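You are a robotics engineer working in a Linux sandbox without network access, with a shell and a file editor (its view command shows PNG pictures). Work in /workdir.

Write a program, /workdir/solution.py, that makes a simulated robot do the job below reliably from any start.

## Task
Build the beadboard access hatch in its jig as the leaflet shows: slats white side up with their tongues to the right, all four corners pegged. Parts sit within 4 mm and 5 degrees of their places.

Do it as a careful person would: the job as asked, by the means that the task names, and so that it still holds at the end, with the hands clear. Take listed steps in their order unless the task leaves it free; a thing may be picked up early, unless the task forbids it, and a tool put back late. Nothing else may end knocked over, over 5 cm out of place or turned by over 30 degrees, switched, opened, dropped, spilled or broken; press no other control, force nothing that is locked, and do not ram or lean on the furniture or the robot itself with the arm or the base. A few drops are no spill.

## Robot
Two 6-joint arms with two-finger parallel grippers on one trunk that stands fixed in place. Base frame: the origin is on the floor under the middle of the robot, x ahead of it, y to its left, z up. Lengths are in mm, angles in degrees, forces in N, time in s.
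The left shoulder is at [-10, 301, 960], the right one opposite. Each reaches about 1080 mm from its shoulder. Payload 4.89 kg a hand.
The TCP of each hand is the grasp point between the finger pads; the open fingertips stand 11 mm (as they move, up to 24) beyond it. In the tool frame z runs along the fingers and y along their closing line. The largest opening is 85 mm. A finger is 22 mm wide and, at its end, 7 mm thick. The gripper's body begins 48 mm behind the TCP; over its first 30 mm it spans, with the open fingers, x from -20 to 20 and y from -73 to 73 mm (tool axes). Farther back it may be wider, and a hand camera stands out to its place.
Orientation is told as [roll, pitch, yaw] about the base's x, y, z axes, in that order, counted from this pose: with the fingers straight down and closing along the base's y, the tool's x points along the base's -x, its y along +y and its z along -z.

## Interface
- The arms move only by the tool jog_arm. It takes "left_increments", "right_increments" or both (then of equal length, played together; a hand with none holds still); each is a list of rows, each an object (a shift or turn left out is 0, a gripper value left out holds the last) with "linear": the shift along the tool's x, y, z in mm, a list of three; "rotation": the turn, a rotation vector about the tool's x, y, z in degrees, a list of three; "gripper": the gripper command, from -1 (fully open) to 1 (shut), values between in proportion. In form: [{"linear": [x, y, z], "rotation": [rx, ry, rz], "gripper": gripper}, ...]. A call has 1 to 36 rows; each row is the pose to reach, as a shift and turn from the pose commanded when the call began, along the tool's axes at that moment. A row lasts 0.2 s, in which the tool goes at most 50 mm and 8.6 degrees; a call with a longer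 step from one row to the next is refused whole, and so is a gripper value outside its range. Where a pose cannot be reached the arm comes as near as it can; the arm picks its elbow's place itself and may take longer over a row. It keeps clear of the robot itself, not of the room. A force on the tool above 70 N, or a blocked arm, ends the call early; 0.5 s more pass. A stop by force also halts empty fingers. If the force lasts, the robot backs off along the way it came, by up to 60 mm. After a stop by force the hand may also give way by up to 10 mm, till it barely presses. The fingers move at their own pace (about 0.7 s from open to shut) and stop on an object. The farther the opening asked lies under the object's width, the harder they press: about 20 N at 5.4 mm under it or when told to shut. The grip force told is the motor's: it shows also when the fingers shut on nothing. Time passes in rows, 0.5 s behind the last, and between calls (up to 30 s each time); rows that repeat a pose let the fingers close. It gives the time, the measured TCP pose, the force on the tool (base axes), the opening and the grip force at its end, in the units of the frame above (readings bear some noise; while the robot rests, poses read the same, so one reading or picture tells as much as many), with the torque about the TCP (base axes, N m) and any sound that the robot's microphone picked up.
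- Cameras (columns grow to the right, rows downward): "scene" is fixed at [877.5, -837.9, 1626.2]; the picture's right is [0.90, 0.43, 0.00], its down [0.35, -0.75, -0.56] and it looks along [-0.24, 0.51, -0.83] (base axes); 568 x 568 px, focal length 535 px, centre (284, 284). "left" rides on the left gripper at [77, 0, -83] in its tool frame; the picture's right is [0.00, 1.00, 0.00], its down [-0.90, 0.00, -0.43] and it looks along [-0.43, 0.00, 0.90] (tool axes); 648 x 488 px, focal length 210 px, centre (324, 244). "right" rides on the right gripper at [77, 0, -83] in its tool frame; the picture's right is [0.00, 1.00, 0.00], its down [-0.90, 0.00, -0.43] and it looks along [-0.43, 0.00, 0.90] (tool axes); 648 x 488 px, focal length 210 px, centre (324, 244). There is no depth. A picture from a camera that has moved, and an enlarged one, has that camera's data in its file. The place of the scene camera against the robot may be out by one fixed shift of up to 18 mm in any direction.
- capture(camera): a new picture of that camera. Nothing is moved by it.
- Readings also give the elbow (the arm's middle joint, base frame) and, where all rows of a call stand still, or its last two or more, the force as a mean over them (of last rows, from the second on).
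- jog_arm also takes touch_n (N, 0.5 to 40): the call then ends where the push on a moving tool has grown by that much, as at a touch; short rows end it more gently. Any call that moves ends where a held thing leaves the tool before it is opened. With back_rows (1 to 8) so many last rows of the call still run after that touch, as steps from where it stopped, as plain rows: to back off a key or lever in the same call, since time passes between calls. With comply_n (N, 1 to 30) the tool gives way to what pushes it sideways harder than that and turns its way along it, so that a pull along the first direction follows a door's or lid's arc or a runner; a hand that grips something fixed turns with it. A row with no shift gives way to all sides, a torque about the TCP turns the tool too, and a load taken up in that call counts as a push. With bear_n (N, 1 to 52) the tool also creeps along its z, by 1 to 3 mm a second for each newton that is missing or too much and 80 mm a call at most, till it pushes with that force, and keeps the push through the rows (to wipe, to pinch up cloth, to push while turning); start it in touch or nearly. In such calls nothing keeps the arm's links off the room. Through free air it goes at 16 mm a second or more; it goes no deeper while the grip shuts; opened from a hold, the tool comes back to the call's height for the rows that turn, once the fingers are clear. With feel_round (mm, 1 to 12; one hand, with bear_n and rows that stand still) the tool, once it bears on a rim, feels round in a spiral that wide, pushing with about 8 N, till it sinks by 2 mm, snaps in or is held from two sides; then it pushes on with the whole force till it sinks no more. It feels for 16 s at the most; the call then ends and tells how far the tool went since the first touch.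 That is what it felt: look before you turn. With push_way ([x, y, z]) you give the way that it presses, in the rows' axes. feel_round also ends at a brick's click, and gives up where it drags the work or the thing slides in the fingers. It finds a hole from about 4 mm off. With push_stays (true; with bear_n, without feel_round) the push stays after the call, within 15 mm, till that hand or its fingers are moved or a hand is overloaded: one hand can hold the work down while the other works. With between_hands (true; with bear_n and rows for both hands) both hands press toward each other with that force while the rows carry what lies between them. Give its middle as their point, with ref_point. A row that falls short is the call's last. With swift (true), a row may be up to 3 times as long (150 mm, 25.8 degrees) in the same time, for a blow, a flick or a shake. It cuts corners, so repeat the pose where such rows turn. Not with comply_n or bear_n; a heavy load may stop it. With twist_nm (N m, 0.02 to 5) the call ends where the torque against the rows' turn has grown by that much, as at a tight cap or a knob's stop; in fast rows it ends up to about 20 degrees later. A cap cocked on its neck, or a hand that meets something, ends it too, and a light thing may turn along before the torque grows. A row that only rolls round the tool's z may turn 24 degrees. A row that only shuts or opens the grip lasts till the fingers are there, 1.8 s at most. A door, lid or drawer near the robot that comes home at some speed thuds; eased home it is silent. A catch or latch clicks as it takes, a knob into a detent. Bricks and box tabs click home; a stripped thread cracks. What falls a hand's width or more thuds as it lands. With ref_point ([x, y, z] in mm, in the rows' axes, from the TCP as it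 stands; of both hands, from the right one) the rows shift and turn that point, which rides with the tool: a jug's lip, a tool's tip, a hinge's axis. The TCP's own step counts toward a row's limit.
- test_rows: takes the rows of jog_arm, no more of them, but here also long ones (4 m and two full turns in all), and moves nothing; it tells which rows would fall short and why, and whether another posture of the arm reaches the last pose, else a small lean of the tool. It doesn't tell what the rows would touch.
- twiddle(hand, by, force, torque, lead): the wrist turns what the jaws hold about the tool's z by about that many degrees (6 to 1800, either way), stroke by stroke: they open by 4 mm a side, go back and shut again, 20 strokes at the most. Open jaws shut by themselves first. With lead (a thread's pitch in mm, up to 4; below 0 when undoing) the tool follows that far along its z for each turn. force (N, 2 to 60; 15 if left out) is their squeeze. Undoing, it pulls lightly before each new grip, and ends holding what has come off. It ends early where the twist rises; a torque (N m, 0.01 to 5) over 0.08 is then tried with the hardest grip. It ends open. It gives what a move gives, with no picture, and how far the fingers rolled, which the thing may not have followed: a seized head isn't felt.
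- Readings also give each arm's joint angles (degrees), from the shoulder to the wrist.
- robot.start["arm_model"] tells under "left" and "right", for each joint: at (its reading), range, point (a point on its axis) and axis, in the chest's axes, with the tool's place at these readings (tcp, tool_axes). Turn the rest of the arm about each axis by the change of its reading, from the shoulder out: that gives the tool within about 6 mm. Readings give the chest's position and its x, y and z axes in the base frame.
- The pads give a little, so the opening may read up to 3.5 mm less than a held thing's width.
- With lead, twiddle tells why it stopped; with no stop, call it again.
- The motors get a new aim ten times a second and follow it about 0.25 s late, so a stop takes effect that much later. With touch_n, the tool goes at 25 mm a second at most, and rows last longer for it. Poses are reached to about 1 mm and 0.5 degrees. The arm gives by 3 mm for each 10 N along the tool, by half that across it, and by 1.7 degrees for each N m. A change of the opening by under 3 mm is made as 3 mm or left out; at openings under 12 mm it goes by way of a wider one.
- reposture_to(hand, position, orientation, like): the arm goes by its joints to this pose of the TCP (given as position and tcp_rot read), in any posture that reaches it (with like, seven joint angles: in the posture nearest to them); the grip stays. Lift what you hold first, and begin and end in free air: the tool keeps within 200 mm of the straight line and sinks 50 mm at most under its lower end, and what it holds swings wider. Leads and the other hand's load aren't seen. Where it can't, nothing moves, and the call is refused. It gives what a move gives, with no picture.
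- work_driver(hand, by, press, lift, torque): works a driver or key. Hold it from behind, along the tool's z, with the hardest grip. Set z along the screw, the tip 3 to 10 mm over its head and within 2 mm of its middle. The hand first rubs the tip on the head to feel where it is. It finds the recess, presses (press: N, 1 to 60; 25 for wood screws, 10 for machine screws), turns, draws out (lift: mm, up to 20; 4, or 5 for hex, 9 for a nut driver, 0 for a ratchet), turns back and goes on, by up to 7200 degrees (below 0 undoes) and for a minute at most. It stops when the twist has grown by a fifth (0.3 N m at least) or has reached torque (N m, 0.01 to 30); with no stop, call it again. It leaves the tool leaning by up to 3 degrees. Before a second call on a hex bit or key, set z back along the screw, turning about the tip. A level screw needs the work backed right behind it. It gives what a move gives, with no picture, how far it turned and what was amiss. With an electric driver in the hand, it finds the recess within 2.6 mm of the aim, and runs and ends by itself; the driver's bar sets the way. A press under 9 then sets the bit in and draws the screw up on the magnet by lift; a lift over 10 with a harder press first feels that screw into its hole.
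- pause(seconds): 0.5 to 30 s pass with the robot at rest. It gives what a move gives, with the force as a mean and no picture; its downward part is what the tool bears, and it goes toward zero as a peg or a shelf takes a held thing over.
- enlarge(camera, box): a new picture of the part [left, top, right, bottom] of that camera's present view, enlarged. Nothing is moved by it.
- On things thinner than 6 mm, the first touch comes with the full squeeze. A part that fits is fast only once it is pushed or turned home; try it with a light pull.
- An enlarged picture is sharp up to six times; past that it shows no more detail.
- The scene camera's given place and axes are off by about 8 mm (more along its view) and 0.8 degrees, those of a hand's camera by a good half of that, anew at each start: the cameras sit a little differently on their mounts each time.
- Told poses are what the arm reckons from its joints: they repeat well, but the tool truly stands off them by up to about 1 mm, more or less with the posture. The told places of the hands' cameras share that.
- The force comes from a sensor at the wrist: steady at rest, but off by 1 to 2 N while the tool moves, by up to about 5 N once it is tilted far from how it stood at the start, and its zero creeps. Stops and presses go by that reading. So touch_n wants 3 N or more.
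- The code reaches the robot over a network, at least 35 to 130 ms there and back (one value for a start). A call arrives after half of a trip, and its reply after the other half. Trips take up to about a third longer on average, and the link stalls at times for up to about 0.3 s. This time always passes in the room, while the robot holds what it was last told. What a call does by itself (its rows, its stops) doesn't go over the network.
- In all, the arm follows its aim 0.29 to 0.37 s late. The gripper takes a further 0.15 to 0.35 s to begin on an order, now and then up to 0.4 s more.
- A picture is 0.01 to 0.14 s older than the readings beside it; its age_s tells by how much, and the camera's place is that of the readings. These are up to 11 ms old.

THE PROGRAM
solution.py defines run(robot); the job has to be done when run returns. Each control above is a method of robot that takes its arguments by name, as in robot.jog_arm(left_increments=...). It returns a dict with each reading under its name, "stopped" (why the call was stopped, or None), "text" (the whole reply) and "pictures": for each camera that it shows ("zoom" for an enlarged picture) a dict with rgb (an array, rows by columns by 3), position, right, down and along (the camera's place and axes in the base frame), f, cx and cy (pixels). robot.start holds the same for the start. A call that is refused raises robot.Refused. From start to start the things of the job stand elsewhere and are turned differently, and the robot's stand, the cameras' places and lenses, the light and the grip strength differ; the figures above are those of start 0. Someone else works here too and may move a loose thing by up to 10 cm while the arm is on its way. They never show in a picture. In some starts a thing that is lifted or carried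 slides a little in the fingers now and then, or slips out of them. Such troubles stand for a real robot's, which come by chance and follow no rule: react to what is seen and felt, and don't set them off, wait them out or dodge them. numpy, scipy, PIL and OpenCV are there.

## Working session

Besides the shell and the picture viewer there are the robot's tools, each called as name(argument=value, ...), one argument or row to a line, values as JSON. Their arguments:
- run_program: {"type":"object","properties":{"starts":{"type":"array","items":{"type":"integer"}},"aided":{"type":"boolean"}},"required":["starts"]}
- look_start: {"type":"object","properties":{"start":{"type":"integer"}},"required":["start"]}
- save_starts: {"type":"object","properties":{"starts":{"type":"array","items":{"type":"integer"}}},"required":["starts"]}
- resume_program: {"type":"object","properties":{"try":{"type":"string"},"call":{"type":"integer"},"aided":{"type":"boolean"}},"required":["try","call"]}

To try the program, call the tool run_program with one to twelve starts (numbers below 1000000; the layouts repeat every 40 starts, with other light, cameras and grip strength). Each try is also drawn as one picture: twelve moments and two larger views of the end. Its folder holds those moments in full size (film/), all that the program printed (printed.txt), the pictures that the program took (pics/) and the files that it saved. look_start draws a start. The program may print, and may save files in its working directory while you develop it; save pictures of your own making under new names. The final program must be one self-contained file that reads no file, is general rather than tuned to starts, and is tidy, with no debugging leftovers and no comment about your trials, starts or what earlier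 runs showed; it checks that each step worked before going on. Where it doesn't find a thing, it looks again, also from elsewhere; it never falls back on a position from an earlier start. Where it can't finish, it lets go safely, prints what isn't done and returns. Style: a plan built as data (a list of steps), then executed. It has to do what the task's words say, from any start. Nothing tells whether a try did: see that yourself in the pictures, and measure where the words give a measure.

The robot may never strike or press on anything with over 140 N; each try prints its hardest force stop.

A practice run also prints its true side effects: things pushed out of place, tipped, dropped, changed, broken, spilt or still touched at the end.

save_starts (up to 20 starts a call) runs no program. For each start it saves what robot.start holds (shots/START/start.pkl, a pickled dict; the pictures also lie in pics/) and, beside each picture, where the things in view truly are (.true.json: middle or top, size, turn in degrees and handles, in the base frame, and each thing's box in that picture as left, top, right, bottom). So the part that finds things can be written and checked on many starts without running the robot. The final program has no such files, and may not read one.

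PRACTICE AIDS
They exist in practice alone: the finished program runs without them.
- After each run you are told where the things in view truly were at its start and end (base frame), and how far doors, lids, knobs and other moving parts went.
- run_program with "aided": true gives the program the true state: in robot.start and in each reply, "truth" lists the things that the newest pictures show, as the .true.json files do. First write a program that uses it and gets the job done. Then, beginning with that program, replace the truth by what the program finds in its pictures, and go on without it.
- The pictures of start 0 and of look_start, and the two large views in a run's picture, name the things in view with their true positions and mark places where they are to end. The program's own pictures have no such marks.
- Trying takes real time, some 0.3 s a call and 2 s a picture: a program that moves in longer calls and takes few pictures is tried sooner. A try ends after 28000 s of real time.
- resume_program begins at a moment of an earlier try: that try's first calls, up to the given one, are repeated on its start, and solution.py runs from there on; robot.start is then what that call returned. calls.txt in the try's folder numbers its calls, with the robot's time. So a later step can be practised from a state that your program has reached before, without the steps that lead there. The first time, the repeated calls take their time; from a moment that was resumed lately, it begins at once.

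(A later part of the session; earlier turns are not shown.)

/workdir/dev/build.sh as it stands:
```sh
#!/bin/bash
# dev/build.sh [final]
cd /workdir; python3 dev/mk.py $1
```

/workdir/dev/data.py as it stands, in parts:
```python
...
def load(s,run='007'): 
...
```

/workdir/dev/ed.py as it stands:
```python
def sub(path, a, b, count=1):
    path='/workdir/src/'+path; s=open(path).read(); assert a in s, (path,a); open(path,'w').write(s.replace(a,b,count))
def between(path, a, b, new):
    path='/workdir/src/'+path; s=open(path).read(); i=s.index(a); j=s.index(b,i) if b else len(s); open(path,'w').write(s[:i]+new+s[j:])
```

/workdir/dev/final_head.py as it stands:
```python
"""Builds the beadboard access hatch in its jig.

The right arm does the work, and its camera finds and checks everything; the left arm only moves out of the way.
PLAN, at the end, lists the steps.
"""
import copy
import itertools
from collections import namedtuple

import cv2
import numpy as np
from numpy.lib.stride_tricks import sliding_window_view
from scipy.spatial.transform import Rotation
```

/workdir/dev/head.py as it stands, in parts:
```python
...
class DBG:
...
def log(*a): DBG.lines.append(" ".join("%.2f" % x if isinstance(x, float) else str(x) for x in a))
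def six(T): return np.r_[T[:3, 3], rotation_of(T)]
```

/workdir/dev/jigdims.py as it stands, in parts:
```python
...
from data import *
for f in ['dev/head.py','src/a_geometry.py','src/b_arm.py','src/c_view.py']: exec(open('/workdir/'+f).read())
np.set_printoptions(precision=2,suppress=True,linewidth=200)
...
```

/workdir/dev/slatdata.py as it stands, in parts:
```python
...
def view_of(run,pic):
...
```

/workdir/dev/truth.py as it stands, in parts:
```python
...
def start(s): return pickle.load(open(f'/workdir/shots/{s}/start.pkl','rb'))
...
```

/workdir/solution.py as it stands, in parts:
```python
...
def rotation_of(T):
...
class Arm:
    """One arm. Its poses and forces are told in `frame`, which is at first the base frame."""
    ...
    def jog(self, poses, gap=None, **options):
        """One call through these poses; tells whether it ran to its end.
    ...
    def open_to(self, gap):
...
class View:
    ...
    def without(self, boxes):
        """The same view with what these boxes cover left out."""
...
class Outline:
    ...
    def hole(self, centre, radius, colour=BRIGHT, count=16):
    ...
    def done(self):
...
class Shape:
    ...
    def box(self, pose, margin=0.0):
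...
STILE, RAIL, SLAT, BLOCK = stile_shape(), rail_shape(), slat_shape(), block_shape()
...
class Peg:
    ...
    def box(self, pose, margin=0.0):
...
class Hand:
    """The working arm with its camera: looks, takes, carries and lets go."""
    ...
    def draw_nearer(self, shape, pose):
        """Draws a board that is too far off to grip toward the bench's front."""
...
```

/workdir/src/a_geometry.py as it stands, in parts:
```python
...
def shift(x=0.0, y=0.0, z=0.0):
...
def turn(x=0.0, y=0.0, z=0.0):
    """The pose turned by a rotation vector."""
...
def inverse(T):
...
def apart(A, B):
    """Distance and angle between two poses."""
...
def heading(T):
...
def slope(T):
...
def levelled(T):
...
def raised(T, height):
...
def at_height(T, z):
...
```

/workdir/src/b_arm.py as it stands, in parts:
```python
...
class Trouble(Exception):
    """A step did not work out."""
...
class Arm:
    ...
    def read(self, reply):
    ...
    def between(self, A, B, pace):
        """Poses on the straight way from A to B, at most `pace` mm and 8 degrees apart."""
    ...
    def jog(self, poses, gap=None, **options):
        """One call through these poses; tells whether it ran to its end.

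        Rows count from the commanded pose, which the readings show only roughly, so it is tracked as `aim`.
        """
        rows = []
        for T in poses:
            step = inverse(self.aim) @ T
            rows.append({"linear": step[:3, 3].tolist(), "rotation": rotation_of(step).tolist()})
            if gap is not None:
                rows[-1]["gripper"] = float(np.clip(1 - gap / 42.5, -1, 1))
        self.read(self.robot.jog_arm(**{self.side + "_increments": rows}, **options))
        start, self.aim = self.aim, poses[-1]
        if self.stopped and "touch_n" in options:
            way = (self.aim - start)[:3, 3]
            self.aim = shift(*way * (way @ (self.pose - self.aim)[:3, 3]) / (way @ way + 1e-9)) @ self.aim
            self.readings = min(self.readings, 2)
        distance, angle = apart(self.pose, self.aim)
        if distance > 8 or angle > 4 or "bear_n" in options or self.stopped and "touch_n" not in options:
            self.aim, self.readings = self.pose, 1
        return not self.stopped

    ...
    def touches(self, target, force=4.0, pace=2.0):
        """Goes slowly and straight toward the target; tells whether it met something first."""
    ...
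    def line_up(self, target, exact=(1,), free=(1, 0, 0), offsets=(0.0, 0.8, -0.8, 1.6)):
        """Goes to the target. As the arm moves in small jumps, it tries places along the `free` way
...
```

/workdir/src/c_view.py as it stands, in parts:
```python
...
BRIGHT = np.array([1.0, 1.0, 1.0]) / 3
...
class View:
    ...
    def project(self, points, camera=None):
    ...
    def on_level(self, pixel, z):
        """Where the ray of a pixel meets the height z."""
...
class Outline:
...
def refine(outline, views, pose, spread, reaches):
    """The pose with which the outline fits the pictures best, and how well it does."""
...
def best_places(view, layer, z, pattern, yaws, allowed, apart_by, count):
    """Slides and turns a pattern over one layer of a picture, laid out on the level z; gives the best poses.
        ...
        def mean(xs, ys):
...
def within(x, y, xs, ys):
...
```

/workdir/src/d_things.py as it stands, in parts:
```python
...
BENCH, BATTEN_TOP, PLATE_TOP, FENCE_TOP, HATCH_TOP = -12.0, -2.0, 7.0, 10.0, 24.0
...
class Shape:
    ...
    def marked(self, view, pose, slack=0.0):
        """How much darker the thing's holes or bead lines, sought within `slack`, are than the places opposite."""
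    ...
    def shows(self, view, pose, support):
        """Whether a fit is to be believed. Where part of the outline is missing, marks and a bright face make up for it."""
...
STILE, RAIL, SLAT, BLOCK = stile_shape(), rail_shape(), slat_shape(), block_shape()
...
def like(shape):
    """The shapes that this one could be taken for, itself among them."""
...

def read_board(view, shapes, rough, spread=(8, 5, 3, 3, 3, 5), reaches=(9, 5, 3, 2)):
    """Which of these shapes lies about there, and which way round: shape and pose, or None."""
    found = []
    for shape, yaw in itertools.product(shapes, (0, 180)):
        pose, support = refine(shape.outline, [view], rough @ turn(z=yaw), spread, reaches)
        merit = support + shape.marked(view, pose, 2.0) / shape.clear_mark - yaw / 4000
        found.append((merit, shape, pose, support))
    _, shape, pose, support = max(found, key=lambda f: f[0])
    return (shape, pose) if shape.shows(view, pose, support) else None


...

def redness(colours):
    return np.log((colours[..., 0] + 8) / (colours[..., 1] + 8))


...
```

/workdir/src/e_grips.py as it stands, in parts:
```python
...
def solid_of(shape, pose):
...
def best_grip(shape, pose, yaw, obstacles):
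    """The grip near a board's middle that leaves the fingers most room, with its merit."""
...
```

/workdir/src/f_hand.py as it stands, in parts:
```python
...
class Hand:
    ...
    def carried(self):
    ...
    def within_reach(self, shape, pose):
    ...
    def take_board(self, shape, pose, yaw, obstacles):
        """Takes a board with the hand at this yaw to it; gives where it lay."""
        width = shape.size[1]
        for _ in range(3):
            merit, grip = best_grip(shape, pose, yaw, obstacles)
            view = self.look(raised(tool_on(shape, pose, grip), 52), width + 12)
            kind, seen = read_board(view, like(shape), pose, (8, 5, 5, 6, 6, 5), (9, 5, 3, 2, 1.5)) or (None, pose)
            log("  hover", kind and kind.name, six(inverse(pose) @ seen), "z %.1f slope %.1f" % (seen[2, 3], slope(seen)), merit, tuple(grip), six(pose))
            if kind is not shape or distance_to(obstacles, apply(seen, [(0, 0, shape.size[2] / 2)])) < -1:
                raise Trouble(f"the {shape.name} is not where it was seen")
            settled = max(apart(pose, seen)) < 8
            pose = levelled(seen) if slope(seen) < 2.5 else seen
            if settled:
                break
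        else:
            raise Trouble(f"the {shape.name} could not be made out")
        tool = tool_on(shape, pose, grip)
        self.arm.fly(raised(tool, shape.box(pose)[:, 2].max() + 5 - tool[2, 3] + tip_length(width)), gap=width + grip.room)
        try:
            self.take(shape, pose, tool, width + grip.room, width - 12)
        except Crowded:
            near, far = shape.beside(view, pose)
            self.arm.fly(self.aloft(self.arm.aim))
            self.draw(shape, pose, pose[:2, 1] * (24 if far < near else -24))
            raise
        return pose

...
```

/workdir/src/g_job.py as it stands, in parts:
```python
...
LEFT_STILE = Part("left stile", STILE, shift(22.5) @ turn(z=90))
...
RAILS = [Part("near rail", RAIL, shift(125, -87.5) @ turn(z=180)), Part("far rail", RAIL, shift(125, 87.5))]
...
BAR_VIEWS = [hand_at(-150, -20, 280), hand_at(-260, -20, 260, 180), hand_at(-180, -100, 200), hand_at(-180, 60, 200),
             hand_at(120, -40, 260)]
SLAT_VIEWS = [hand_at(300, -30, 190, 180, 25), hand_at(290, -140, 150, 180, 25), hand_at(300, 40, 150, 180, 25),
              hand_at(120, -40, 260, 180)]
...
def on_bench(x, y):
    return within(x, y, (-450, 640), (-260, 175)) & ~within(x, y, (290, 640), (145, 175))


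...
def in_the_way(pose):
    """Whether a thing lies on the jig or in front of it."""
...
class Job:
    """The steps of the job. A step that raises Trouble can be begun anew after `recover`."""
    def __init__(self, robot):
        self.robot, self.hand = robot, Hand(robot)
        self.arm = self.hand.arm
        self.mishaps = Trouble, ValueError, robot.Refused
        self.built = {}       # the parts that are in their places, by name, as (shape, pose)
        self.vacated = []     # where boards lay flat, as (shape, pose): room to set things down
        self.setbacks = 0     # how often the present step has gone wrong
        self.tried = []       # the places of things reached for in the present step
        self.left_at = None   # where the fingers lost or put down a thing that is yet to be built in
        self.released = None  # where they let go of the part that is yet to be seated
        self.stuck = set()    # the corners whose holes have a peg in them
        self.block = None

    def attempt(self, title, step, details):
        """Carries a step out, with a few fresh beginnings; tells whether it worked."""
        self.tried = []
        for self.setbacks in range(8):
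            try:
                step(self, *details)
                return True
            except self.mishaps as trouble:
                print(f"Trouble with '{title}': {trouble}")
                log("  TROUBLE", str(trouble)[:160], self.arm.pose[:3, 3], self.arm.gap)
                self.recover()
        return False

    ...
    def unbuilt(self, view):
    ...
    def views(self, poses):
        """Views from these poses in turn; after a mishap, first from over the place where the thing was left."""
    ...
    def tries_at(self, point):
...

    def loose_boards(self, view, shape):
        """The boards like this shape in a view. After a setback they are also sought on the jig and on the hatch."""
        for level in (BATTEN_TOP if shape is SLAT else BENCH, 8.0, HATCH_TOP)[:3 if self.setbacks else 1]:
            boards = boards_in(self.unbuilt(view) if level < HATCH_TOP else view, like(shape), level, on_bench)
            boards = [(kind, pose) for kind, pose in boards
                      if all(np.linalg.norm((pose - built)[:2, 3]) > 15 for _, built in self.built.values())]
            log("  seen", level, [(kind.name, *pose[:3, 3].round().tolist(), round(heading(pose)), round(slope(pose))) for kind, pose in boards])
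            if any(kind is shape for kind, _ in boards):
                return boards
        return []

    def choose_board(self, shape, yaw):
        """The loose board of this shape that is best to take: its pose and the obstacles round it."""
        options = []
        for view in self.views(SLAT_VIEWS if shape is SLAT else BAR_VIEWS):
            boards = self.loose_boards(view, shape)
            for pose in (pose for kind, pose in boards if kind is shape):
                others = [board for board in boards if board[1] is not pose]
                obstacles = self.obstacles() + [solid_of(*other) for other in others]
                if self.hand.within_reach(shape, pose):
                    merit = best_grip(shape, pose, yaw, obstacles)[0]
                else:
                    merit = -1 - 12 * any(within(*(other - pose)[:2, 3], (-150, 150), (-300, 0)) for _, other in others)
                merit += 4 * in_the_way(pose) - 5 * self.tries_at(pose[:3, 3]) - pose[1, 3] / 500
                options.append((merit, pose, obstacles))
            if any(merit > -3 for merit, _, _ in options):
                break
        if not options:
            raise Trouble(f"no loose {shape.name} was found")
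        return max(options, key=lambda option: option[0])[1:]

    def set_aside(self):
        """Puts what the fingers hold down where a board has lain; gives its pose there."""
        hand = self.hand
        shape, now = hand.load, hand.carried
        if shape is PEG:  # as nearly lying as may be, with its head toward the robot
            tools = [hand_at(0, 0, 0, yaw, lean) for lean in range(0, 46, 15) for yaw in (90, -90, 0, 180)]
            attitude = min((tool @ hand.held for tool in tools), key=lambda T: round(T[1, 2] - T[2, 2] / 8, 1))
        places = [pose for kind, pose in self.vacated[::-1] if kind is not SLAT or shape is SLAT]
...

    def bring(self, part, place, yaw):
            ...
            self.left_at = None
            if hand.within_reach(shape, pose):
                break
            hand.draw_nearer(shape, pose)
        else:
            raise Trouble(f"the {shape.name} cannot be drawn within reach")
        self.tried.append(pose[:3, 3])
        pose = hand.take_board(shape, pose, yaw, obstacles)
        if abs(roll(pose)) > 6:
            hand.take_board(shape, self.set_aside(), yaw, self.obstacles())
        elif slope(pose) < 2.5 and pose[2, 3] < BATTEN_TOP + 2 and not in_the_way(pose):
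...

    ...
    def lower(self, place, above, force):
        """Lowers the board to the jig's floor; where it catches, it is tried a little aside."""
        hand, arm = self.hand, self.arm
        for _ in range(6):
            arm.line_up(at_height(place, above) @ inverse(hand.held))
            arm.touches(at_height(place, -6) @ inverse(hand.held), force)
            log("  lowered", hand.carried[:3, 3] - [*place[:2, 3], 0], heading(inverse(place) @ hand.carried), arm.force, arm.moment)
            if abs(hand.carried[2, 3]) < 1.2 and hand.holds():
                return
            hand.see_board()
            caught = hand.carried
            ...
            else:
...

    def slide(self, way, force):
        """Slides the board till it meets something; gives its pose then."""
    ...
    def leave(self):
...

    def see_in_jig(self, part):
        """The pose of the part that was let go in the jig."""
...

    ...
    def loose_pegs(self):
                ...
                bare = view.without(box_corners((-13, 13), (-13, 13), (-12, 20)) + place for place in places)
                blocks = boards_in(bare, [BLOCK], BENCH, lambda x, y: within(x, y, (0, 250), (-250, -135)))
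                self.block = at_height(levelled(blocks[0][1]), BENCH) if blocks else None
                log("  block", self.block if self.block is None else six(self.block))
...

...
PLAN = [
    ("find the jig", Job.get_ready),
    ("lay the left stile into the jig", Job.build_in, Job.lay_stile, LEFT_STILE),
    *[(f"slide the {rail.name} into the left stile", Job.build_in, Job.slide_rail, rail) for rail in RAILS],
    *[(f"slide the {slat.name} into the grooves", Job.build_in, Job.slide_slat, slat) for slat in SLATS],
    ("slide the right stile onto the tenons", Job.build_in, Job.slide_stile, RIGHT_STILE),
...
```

View /tmp/m.png

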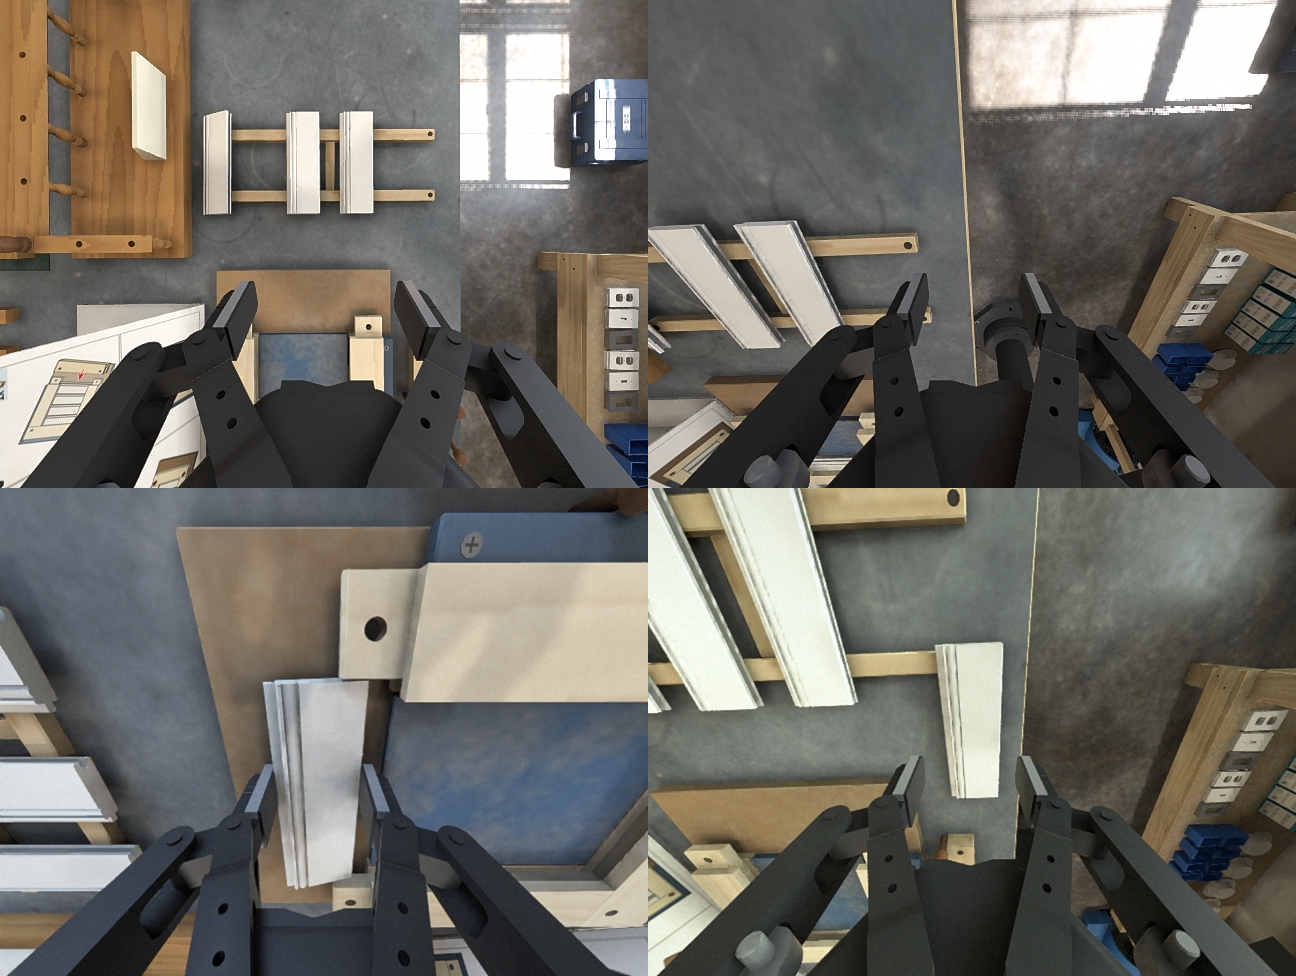

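```bash
cd /workdir; grep -A24 -m1 'second slat' runs/017_start122/log.txt | grep shows | head -12; echo; grep -B8 'seen 24.00 \[(' runs/017_start122/log.txt | cut -c1-100; cat dev/t_surv.py dev/t_hover.py; cat > /tmp/a.py <<'E'
import glob,re,numpy as np
P={}
for d in sorted(glob.glob('/workdir/runs/01[3-9]_start*')):
    try: L=open(d+'/log.txt').read().splitlines()
    except: continue
    for l in L:
        m=re.match(r'  hover (stile|rail|slat) .*\[([^\[]*)\]$',l)
        if m: P.setdefault(m.group(1),[]).append([float(x) for x in m.group(2).split()][:3])
        m=re.match(r'  peg read \[([^\]]*)\]',l)
        if m: P.setdefault('peg',[]).append([float(x) for x in m.group(1).split()][:3])
for k,v in P.items(): v=np.array(v); print(k,len(v),v.min(0),v.max(0))
E
python3 /tmp/a.py
```

```text
    shows slat 1.00 1.00 2.70 2.13
    shows slat 1.00 1.00 2.53 2.00
    shows slat 0.37 1.00 3.40 1.81
    shows slat 0.12 1.00 3.54 0.88
    shows slat 0.15 1.00 3.22 1.15
    shows slat 0.62 1.00 1.92 1.01
    shows slat 0.37 0.79 1.11 1.09
    shows slat 0.39 0.71 1.21 1.12
    shows slat 0.37 0.78 1.12 1.09
    shows slat 0.14 0.91 1.67 1.30
    shows slat 0.09 1.00 1.66 1.38
    shows slat 0.13 0.34 1.78 1.08

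    shows slat 0.05 1.00 1.09 1.67
    shows slat 0.04 1.00 1.15 0.92
    shows slat 0.16 1.00 1.47 0.95
    shows slat 0.08 1.00 0.94 0.48
    shows slat 0.17 1.00 0.80 1.10
    shows slat 0.22 0.22 0.98 1.43
    shows slat 0.13 0.21 0.99 1.39
    shows slat 0.17 0.14 1.00 0.65
  seen 24.00 [('slat', 233.0, 179.0, 25.0, 90, 0)]
from slatdata import *
import sys
for kind in ('slat','bar'):
  C=[c for c in cases(kind) if c[2]=='survey' and c[0][:3] in('015','016')]
  C=C[len(C)//2:] if int(sys.argv[1]) else C[:len(C)//2]
  for run,pic,_,step,l in C:
    v=view_of(run,pic); z=float(l.split()[1]); old=eval(l[l.index('['):])
    if z>0: continue
    n=3 if kind=='slat' or 'right' in step else 0 if 'lay' in step else 1 if 'near' in step else 2
    built=[(p.shape,p.pose) for p in [LEFT_STILE,*RAILS][:n]]
    if kind=='slat': built+=[(SLAT,p.pose) for p in SLATS[:[k for k,w in enumerate(('first','second','third','fourth')) if w in step][0]]]
    new=boards_in(v.without(s.box(p,1.0) for s,p in built),[SLAT] if kind=='slat' else [STILE,RAIL],z,on_bench)
    new=[(k.name,*p[:2,3].round().tolist(),round(heading(p))) for k,p in new]
    m=lambda a,b: a[0]==b[0] and np.hypot(a[1]-b[1],a[2]-b[2])<5 and abs((a[3]-b[3]+180)%360-180)<10
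    old=[(a[0],a[1],a[2],a[4]) for a in old]
    plus=[a for a in new if not any(m(a,b) for b in old)]; minus=[a for a in old if not any(m(a,b) for b in new)]
    print(run,pic,*(('DIFF +',plus,'-',minus) if plus or minus else ()))
from slatdata import *
import sys
for kind in ('slat','bar'):
  C=[c for c in cases(kind) if c[2]=='hover' and c[0][:3] in('014','015','016')]
  C=C[len(C)//2:] if int(sys.argv[1]) else C[:len(C)//2]
  for run,pic,_,step,l in C:
    v=view_of(run,pic); shape=SLAT if kind=='slat' else RAIL if 'rail' in step else STILE
    z=float(l.split(' z ')[1].split()[0]); yaw,al,room=eval(l[l.rindex('('):])
    rough=shift(*v.tool[:2,3],z)@turn(z=heading(v.tool@FINGERS_DOWN)-yaw)@shift(-al)
    DBG.lines.clear()
    r=read_board(v,like(shape),rough,(8,5,5,6,6,5),(9,5,3,2,1.5))
    print(run,pic,'OK' if r and r[0] is shape and apart(rough,r[1])[1]<90 else 'FLIP' if r else 'NONE',DBG.lines[-1][10:], '|',l[l.index(']')+1:][:22])
peg 115 [-207.15 -230.29   -5.97] [342.1  131.22  32.23]
stile 28 [-275.85 -180.5   -12.52] [  7.5  -18.75  10.71]
rail 25 [-220.94  -17.18  -12.76] [-126.23  118.39  -11.27]
slat 50 [ 298.31 -191.11  -11.71] [451.43   4.46   1.11]
```

```bash
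cd /workdir/dev; cp -r ../src /tmp/src_before_ctx5; cat > /tmp/e.py <<'E'
from ed import *
between('d_things.py','def read_board(','def redness(','''Reading = namedtuple("Reading", "shape pose support merit")


def read_board(view, shapes, rough, spread=(8, 5, 3, 3, 3, 5), reaches=(9, 5, 3, 2)):
    """Which of these shapes lies about there, and which way round; None if none does.

    A middling fit is begun anew from poses shifted, raised and tilted from it, as long as that betters it.
    """
    def read_from(start):
        found = []
        for shape, yaw in itertools.product(shapes, (0, 180)):
            pose, support = refine(shape.outline, [view], start @ turn(z=yaw), spread, reaches)
            marks = shape.marked(view, pose, 2.0) / shape.clear_mark
            found.append((support + marks - yaw / 4000, Reading(shape, pose, support, support + min(marks, 1.0) / 4)))
        return max(found, key=lambda f: f[0])[1]

    best = read_from(rough)
    for _ in range(4):
        if not 0.25 < best.support < 0.9:
            break
        ray = (best.pose - view.camera)[:3, 3] / (view.camera - best.pose)[2, 3]
        starts = [start for way in (-1, 1) for start in (best.pose @ shift(x=14 * way), best.pose @ turn(y=9 * way),
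                                                         best.pose @ turn(x=15 * way), shift(*10 * way * ray) @ best.pose)]
        other = max(map(read_from, starts), key=lambda reading: reading.merit)
        if other.merit < best.merit + 0.06:
            break
        best = other
    return best if best.shape.shows(view, best.pose, best.support) else None


def boards_in(searches, shapes, allowed):
    """Readings of the boards of these like-sized shapes at allowed places; a search is a view and a level."""
    half, side, height = np.multiply(shapes[0].size, (0.5, 0.5, 1))

    def pattern(mean):
        inner = (5 - side, side - 5)
        board = np.min([mean((a * half, b * half), inner) for a, b in ((-0.95, -0.5), (-0.5, 0.5), (0.5, 0.95))], 0)
        sides = [mean((-half, half), ys) for ys in ((-side - 11, -side - 2), (side + 2, side + 11))]
        ends = [mean(xs, inner) for xs in ((-half - 16, -half - 2), (half + 2, half + 16))]
        return board - (2 * np.max(sides, 0) + np.sum(sides, 0) + 2 * np.fmax(*ends)) / 6

    readings, found = [], []
    for view, level in searches:
        layer = view.rgb.min(2) if SLAT in shapes else view.rgb @ BRIGHT
        readings += [read_board(view, shapes, raised(rough, -height)) for rough in
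                     best_places(view, layer, level + height, pattern, range(0, 180, 4), allowed, (half, 28), 7)]
    for reading in sorted(filter(None, readings), key=lambda reading: -reading.merit):
        pixel = view.project(reading.pose[:3, 3])
        if allowed(*reading.pose[:2, 3]) and all(
                np.linalg.norm(view.on_level(pixel, other.pose[2, 3]) - other.pose[:3, 3]) > 25 for other in found):
            found.append(reading)
    return found


''')
sub('f_hand.py','''            kind, seen = read_board(view, like(shape), pose, (8, 5, 5, 6, 6, 5), (9, 5, 3, 2, 1.5)) or (None, pose)
            log("  hover", kind and kind.name, six(inverse(pose) @ seen), "z %.1f slope %.1f" % (seen[2, 3], slope(seen)), merit, tuple(grip), six(pose))
''','''            kind, seen, *quality = read_board(view, like(shape), pose, (8, 5, 5, 6, 6, 5), (9, 5, 3, 2, 1.5)) or (None, pose)
            log("  hover", kind and kind.name, six(inverse(pose) @ seen), "z %.1f slope %.1f" % (seen[2, 3], slope(seen)), *quality, merit, tuple(grip), six(pose))
''')
between('g_job.py','    def loose_boards(','    def set_aside(','''    def loose_boards(self, view, shape):
        """The boards like this shape in a view. After a setback they are also sought on the jig and on the hatch."""
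        searches = [(self.unbuilt(view), BATTEN_TOP if shape is SLAT else BENCH)]
        if self.setbacks:
            searches += [(self.unbuilt(view), FENCE_TOP), (view, HATCH_TOP)]
        boards = [(board.shape, board.pose) for board in boards_in(searches, like(shape), on_bench)
                  if all(np.linalg.norm((board.pose - built)[:3, 3]) > 15 for _, built in self.built.values())]
        log("  seen", [(kind.name, *pose[:3, 3].round().tolist(), round(heading(pose)), round(slope(pose))) for kind, pose in boards])
        return boards

    def choose_board(self, shape, yaw):
        """The loose board of this shape that is best to take: its pose and the obstacles round it.

        A board that the fingers have lost comes first, as it may lie in the way.
        """
        options = []
        for view in self.views(SLAT_VIEWS if shape is SLAT else BAR_VIEWS):
            boards = self.loose_boards(view, shape)
            for pose in (pose for kind, pose in boards if kind is shape):
                others = [board for board in boards if board[1] is not pose]
                obstacles = self.obstacles() + [solid_of(*other) for other in others]
                if self.hand.within_reach(shape, pose):
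                    merit = best_grip(shape, pose, yaw, obstacles)[0]
                else:
                    merit = -1 - 12 * any(within(*(other - pose)[:2, 3], (-150, 150), (-300, 0)) for _, other in others)
                merit += 12 * in_the_way(pose) - 5 * self.tries_at(pose[:3, 3]) - pose[1, 3] / 500
                if self.left_at is not None and np.linalg.norm((pose - self.left_at)[:2, 3]) > 130:
                    merit -= 8
                options.append((merit, pose, obstacles))
            if any(merit > -3 for merit, _, _ in options):
                break
        if not options:
            raise Trouble(f"no loose {shape.name} was found")
        return max(options, key=lambda option: option[0])[1:]

''')
sub('g_job.py','''blocks = boards_in(bare, [BLOCK], BENCH, lambda x, y: within(x, y, (0, 250), (-250, -135)))
                self.block = at_height(levelled(blocks[0][1]), BENCH) if blocks else None''','''blocks = boards_in([(bare, BENCH)], [BLOCK], lambda x, y: within(x, y, (0, 250), (-250, -135)))
                self.block = at_height(levelled(blocks[0].pose), BENCH) if blocks else None''')
sub('g_job.py','''~within(x, y, (290, 640), (145, 175))''','''~within(x, y, (-100, 640), (145, 175))''')
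sub('g_job.py','''        pose = hand.take_board(shape, pose, yaw, obstacles)
        if abs''','''        pose = hand.take_board(shape, pose, yaw, obstacles)
        self.tried.pop()
        if abs''')
sub('g_job.py','''        self.tried = []
        for self.setbacks''','''        for self.setbacks''')
sub('g_job.py','''        self.tried = []       # the places of things reached for in the present step
''','''        self.tried = []       # the places of things reached for in vain
''')
# guarded descent
sub('g_job.py','''        hand, arm = self.hand, self.arm
        for _ in range(6):
            arm.line_up(at_height(place, above) @ inverse(hand.held))
''','''        hand, arm = self.hand, self.arm
        if hand.carried[2, 3] > above + 5 and arm.touches(at_height(place, above) @ inverse(hand.held), 8.0, 4.0):
            self.set_aside()
            self.left_at = place
            raise Trouble("something lies in the way in the jig")
        for _ in range(6):
            arm.line_up(at_height(place, above) @ inverse(hand.held))
''')
between('g_job.py','''        for _ in range(6):
            arm.line_up(at_height(place @ inverse(hand.held), arm.aim[2, 3]))''','    def see_in_jig(','''        floor = arm.aim[2, 3]
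        arm.line_up(at_height(place @ inverse(hand.held), floor))
        log("  lined", hand.carried[:3, 3], heading(hand.carried))
        for force in (12.0, 15.0, 20.0, 25.0):
            beyond = shift(-12, (arm.aim @ hand.held)[1, 3]) @ part.pose
            arm.touches(at_height(beyond @ inverse(hand.held), floor), force)
            log("  slid on", hand.carried[:3, 3], heading(hand.carried), arm.force, arm.moment)
            if hand.carried[0, 3] < part.pose[0, 3] + 5:
                break
            # One end has caught on its tenon. The other one leads and is in already: it finds the way.
            self.slide((0, 3 * np.sign(heading(inverse(place) @ hand.carried)), 0), 5.0)
        self.leave()

''')
sub('b_arm.py','''        distance, angle = apart(self.pose, self.aim)
        if distance > 8 or angle > 4 or "bear_n" in options or self.stopped and "touch_n" not in options:
''','''        distance, angle = apart(self.pose, self.aim)
        astray = distance > 1.5 or angle > 0.9 if self.stopped else distance > 8 or angle > 4
        if astray or "bear_n" in options or self.stopped and "touch_n" not in options:
''')
E
python3 /tmp/e.py 2>&1 || (cd /workdir/dev; PYTHONPATH=. python3 /tmp/e.py); grep -n "self.tried" ../src/g_job.py; python3 - <<'E'
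import json,glob
f=sorted(glob.glob('/workdir/shots/1/pics/*.true.json'))[0]
d=json.load(open(f)); print(type(d)); print(d[:3] if isinstance(d,list) else list(d.items())[:3])
E
```

```text
Traceback (most recent call last):
  File "/tmp/e.py", line 1, in <module>
    from ed import *
ModuleNotFoundError: No module named 'ed'
48:        self.tried = []       # the places of things reached for in vain
106:        return sum(np.linalg.norm((point - earlier)[:2]) < 12 for earlier in self.tried)
174:        self.tried.append(pose[:3, 3])
176:        self.tried.pop()
348:        self.tried.append(near)
<class 'dict'>
[('time_s', 0.0), ('things', [{'name': 'grooved stile', 'centre': [413.0, -89.0, 752.0], 'size': [45.0, 220.0, 24.0], 'yaw': 41.0, 'tilt': 0, 'foot_top_z': [740.0, 764.0], 'box': [127, 0, 252, 134]}, {'name': 'tenoned rail', 'centre': [496.0, 63.0, 752.0], 'size': [212.0, 45.0, 24.0], 'yaw': -36.0, 'tilt': 0, 'foot_top_z': [740.0, 764.0], 'box': [252, 51, 344, 190]}, {'name': 'grooved stile', 'centre': [453.0, -13.0, 752.0], 'size': [45.0, 220.0, 24.0], 'yaw': 45.0, 'tilt': 0, 'foot_top_z': [740.0, 764.0], 'box': [189, 10, 305, 165]}, {'name': 'tenoned rail', 'centre': [569.0, 130.0, 752.0], 'size': [212.0, 45.0, 24.0], 'yaw': 125.0, 'tilt': 0, 'foot_top_z': [740.0, 764.0], 'box': [283, 131, 396, 221]}, {'name': 'beadboard slat', 'centre': [877.0, -502.0, 755.0], 'size': [47.0, 145.0, 10.0], 'yaw': 45.0, 'tilt': 0, 'foot_top_z': [750.0, 760.0], 'box': [43, 288, 87, 334]}, {'name': 'button peg', 'centre': [595.0, -293.0, 757.0], 'size': [15.0, 15.0, 34.0], 'yaw': -94.0, 'tilt': 0, 'foot_top_z': [740.0, 774.0], 'box': [85, 189, 109, 199]}, {'name': 'beadboard slat', 'centre': [931.0, -447.0, 755.0], 'size': [47.0, 145.0, 10.0], 'yaw': 45.0, 'tilt': 0, 'foot_top_z':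 [750.0, 760.0], 'box': [77, 307, 121, 349]}, {'name': 'button peg', 'centre': [645.0, -246.0, 757.0], 'size': [15.0, 15.0, 34.0], 'yaw': -109.0, 'tilt': 0, 'foot_top_z': [740.0, 774.0], 'box': [125, 215, 144, 226]}, {'name': 'beadboard slat', 'centre': [986.0, -393.0, 755.0], 'size': [47.0, 145.0, 10.0], 'yaw': 45.0, 'tilt': 0, 'foot_top_z': [750.0, 760.0], 'box': [111, 324, 152, 352]}, {'name': 'button peg', 'centre': [637.0, -333.0, 757.0], 'size': [15.0, 15.0, 34.0], 'yaw': -9.0, 'tilt': 0, 'foot_top_z': [740.0, 774.0], 'box': [74, 211, 98, 222]}, {'name': 'beadboard slat', 'centre': [1063.0, -314.0, 755.0], 'size': [47.0, 145.0, 10.0], 'yaw': 46.0, 'tilt': 0, 'foot_top_z': [750.0, 760.0]}, {'name': 'button peg', 'centre': [755.0, -387.0, 757.0], 'size': [15.0, 15.0, 34.0], 'yaw': 144.0, 'tilt': 0, 'foot_top_z': [740.0, 774.0], 'box': [77, 264, 98, 276]}, {'name': 'leaflet', 'centre': [844.0, 113.0, 873.0], 'size': [420.0, 193.0, 265.0], 'yaw': -41.0, 'tilt': 0, 'foot_top_z': [740.0, 1005.0], 'box': [243, 207, 470, 416]}])]
```

```bash
cd /workdir/dev; cat > /tmp/e.py <<'E'
from ed import *
sub('g_job.py','''            self.left_at = None
            if hand.within_reach(shape, pose):
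                break
            hand.draw_nearer(shape, pose)
''','''            if hand.within_reach(shape, pose):
                break
            hand.draw_nearer(shape, pose)
            self.left_at = None
''')
sub('g_job.py','''        self.tried.pop()
''','''        self.tried.pop()
        self.left_at = None
''')
E
PYTHONPATH=. python3 /tmp/e.py
cat > inject.py <<'E'


# ---------------- dev only: deliberate drops to practise the recovery
class INJ:
    rng = None; armed = False; done = set(); job = None; truth = None
    PARTS = None
class Proxy:
    def __init__(s, r): s.__dict__['r'] = r
    def __getattr__(s, n):
        a = getattr(s.r, n)
        if n not in ('capture', 'enlarge'): return a
        def f(**k):
            out = a(**k); INJ.truth = out.get('truth'); return out
        return f
_view = DBG.view
def view2(v):
    _view(v); DBG.views[-1]['truth'] = INJ.truth
    DBG.views[-1]['built'] = [(s.name, p) for s, p in INJ.job.built.values()]
    DBG.views[-1]['left_at'] = INJ.job.left_at
DBG.view = view2
_bring, _travel, _move, _init, _run, _set_peg = Job.bring, Hand.travel, Arm.move, Job.__init__, run, Job.set_peg
def init(self, robot):
    _init(self, robot); INJ.job = self; INJ.done = set(); INJ.armed = False
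    INJ.rng = np.random.default_rng(int(abs(sum(robot.start['right_position']) * 100 + robot.start['pictures']['right']['rgb'].sum() % 9973)))
def bring(self, part, place, yaw):
    INJ.armed = part.name not in INJ.done and part.name
    INJ.place = place
    try: _bring(self, part, place, yaw)
    finally: INJ.armed = False
def set_peg(self, hole):
    name = str(np.sign(hole[:2] - [125, 0]))
    INJ.armed = name not in INJ.done and name
    INJ.place = shift(*hole)
    try: return _set_peg(self, hole)
    finally: INJ.armed = False
def move(self, *targets, pace=45.0, gap=None, **options):
    hand = INJ.job.hand
    if INJ.armed and hand.load is not None and not options and np.linalg.norm((targets[-1] @ hand.held - INJ.place)[:2, 3]) < 10:
        INJ.done.add(INJ.armed); INJ.armed = False
        poses = [self.aim]
        for t in targets: poses += self.between(poses[-1], t, pace)
        poses = poses[1:]
        near = [k for k, T in enumerate(poses) if -130 < (T @ hand.held)[0, 3] < 340] or [0]
        k = int(INJ.rng.choice(near))
        if k > 20:
            self.jog(poses[:k - 10]); poses, k = poses[k - 10:], 10
        poses = (poses + poses[-1:] * 3)[:k + 3]
        rows = []
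        for n, T in enumerate(poses):
            step = inverse(self.aim) @ T
            rows.append({"linear": step[:3, 3].tolist(), "rotation": rotation_of(step).tolist()})
            if n >= k: rows[-1]["gripper"] = float(np.clip(1 - (self.gap + 8) / 42.5, -1, 1))
        self.read(self.robot.jog_arm(right_increments=rows)); self.aim = self.pose
        self.jog([self.aim] * 2); self.jog([raised(self.aim, 30)]); self.open_to(hand.asked)
        log("  INJECTED drop at", six(poses[k] @ hand.held))
        raise Trouble("injected drop")
    return _move(self, *targets, pace=pace, gap=gap, **options)
Job.__init__, Job.bring, Arm.move = init, bring, move
if INJECT_PEGS: Job.set_peg = set_peg
else: PLAN[:] = PLAN[:9]
def run(robot):
    _run(Proxy(robot))
E
cat > mk.py <<'E'
import sys,glob,re,ast
mode=sys.argv[1] if len(sys.argv)>1 else ''
src="\n\n".join(open(f).read() for f in sorted(glob.glob('/workdir/src/[a-z]_*.py')))
if mode=='final':
    src="".join(l for l in src.splitlines(True) if not re.match(r'\s*(log\(|DBG\.)',l))
    out=open('/workdir/dev/final_head.py').read()+"\n"+src
else:
    out=open('/workdir/dev/head.py').read()+"\n\n"+src
    if mode.startswith('inject'): out+="\nINJECT_PEGS = %s\n"%(mode=='injectpegs')+open('/workdir/dev/inject.py').read()
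ast.parse(out); open('/workdir/solution.py','w').write(out); print(len(out.splitlines()),'lines')
E
cat > /tmp/a.py <<'E'
import sys; sys.path.insert(0,'/workdir/dev')
from slatdata import *
def f(r): return r and (r.shape.name,six(r.pose).round(1).tolist(),round(r.support,2))
for run,pic,shape in (('017_start131',20,RAIL),('017_start131',22,RAIL),('017_start136',8,STILE),('017_start124',25,SLAT),('017_start122',29,SLAT),('017_start122',53,SLAT)):
    v=view_of(run,pic); t=time.time()
    built=[] if '136' in run else [LEFT_STILE,RAILS[0]] if '131' in run else [LEFT_STILE,*RAILS]
    u=v.without(p.shape.box(p.pose,1.0) for p in built)
    R=boards_in([(u,-2 if shape is SLAT else -12),(u,10),(v,24)],like(shape),on_bench)
    print(run,pic,'%.1fs'%(time.time()-t)); [print('    ',f(r)) for r in R]
print(f(read_board(view_of('017_start131',21),like(RAIL),shift(-72,85,6.6)@turn(z=-2),(8, 5, 5, 6, 6, 5), (9, 5, 3, 2, 1.5))))
print(f(read_board(view_of('017_start124',26),like(SLAT),shift(298,-148,-6)@turn(z=180),(8, 5, 5, 6, 6, 5), (9, 5, 3, 2, 1.5))))
E
python3 /tmp/a.py
```

```text
017_start131 20 4.2s
     ('rail', [-70.2, 85.2, 7.9, -0.9, -2.0, -2.1], np.float64(0.63))
017_start131 22 6.3s
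     ('rail', [-86.8, 90.7, -9.1, 3.1, -8.8, -1.4], np.float64(1.0))
     ('stile', [-163.1, -83.9, -10.7, -0.5, -3.2, -178.6], np.float64(0.98))
017_start136 8 5.6s
     ('stile', [6.6, -17.6, 10.4, 0.2, 0.2, 100.1], np.float64(1.0))
     ('stile', [-210.1, -82.9, -10.7, 0.0, -0.5, -178.1], np.float64(0.99))
     ('rail', [-177.7, -4.5, -11.0, 0.3, 0.6, -174.0], np.float64(0.99))
     ('rail', [-194.7, 116.9, -11.6, -0.1, -0.5, 171.9], np.float64(0.98))
017_start124 25 5.6s
     ('slat', [449.2, -2.3, -1.4, -0.2, 0.3, -179.8], np.float64(1.0))
     ('slat', [298.2, -147.6, -6.8, 0.9, -19.0, 178.9], np.float64(1.0))
     ('slat', [444.3, -81.5, 7.0, -4.5, -0.9, -179.3], np.float64(1.0))
     ('slat', [446.1, 69.9, 3.7, -2.8, -1.3, -179.1], np.float64(0.96))
     ('slat', [32.6, 24.2, 25.6, 0.6, -0.2, -90.3], np.float64(0.73))
     ('slat', [139.1, 66.6, 35.5, -0.8, -5.8, 179.6], np.float64(0.72))
     ('slat', [405.3, 43.4, -12.7, -9.0, 5.4, 86.8], np.float64(0.68))
017_start122 29 4.8s
     ('slat', [449.9, 0.6, -0.8, -1.2, 1.1, -179.7], np.float64(1.0))
     ('slat', [449.8, -75.8, -0.8, 1.2, 1.0, 179.7], np.float64(1.0))
     ('slat', [450.1, 124.9, -2.6, -1.4, -27.0, -177.8], np.float64(1.0))
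     ('slat', [495.2, -242.0, -3.7, 4.9, 2.0, 178.2], np.float64(0.62))
017_start122 53 3.8s
     ('slat', [451.3, 117.5, -2.5, -18.5, -0.1, -0.6], np.float64(0.98))
('rail', [-87.1, 86.2, 1.0, -0.3, -9.7, -2.2], np.float64(0.87))
('slat', [298.5, -147.6, -7.2, 0.2, 14.5, -179.4], np.float64(0.99))
```

```bash
cd /workdir/dev; cat > /tmp/e.py <<'E'
from ed import *
sub('d_things.py','''    for view, level in searches:
        layer = view.rgb.min(2) if SLAT in shapes else view.rgb @ BRIGHT
        readings += [read_board(view, shapes, raised(rough, -height)) for rough in
                     best_places(view, layer, level + height, pattern, range(0, 180, 4), allowed, (half, 28), 7)]
    for reading in sorted(filter(None, readings), key=lambda reading: -reading.merit):
''','''    for rank, (view, level) in enumerate(searches):
        layer = view.rgb.min(2) if SLAT in shapes else view.rgb @ BRIGHT
        for rough in best_places(view, layer, level + height, pattern, range(0, 180, 4), allowed, (half, 28), 7):
            reading = read_board(view, shapes, raised(rough, -height))
            if reading and (rank == 0 or reading.support > 0.76):
                readings.append(reading._replace(merit=reading.merit - 0.05 * rank))
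    for reading in sorted(readings, key=lambda reading: -reading.merit):
''')
E
PYTHONPATH=. python3 /tmp/e.py; ./build.sh inject
```

```text
1706 lines
```

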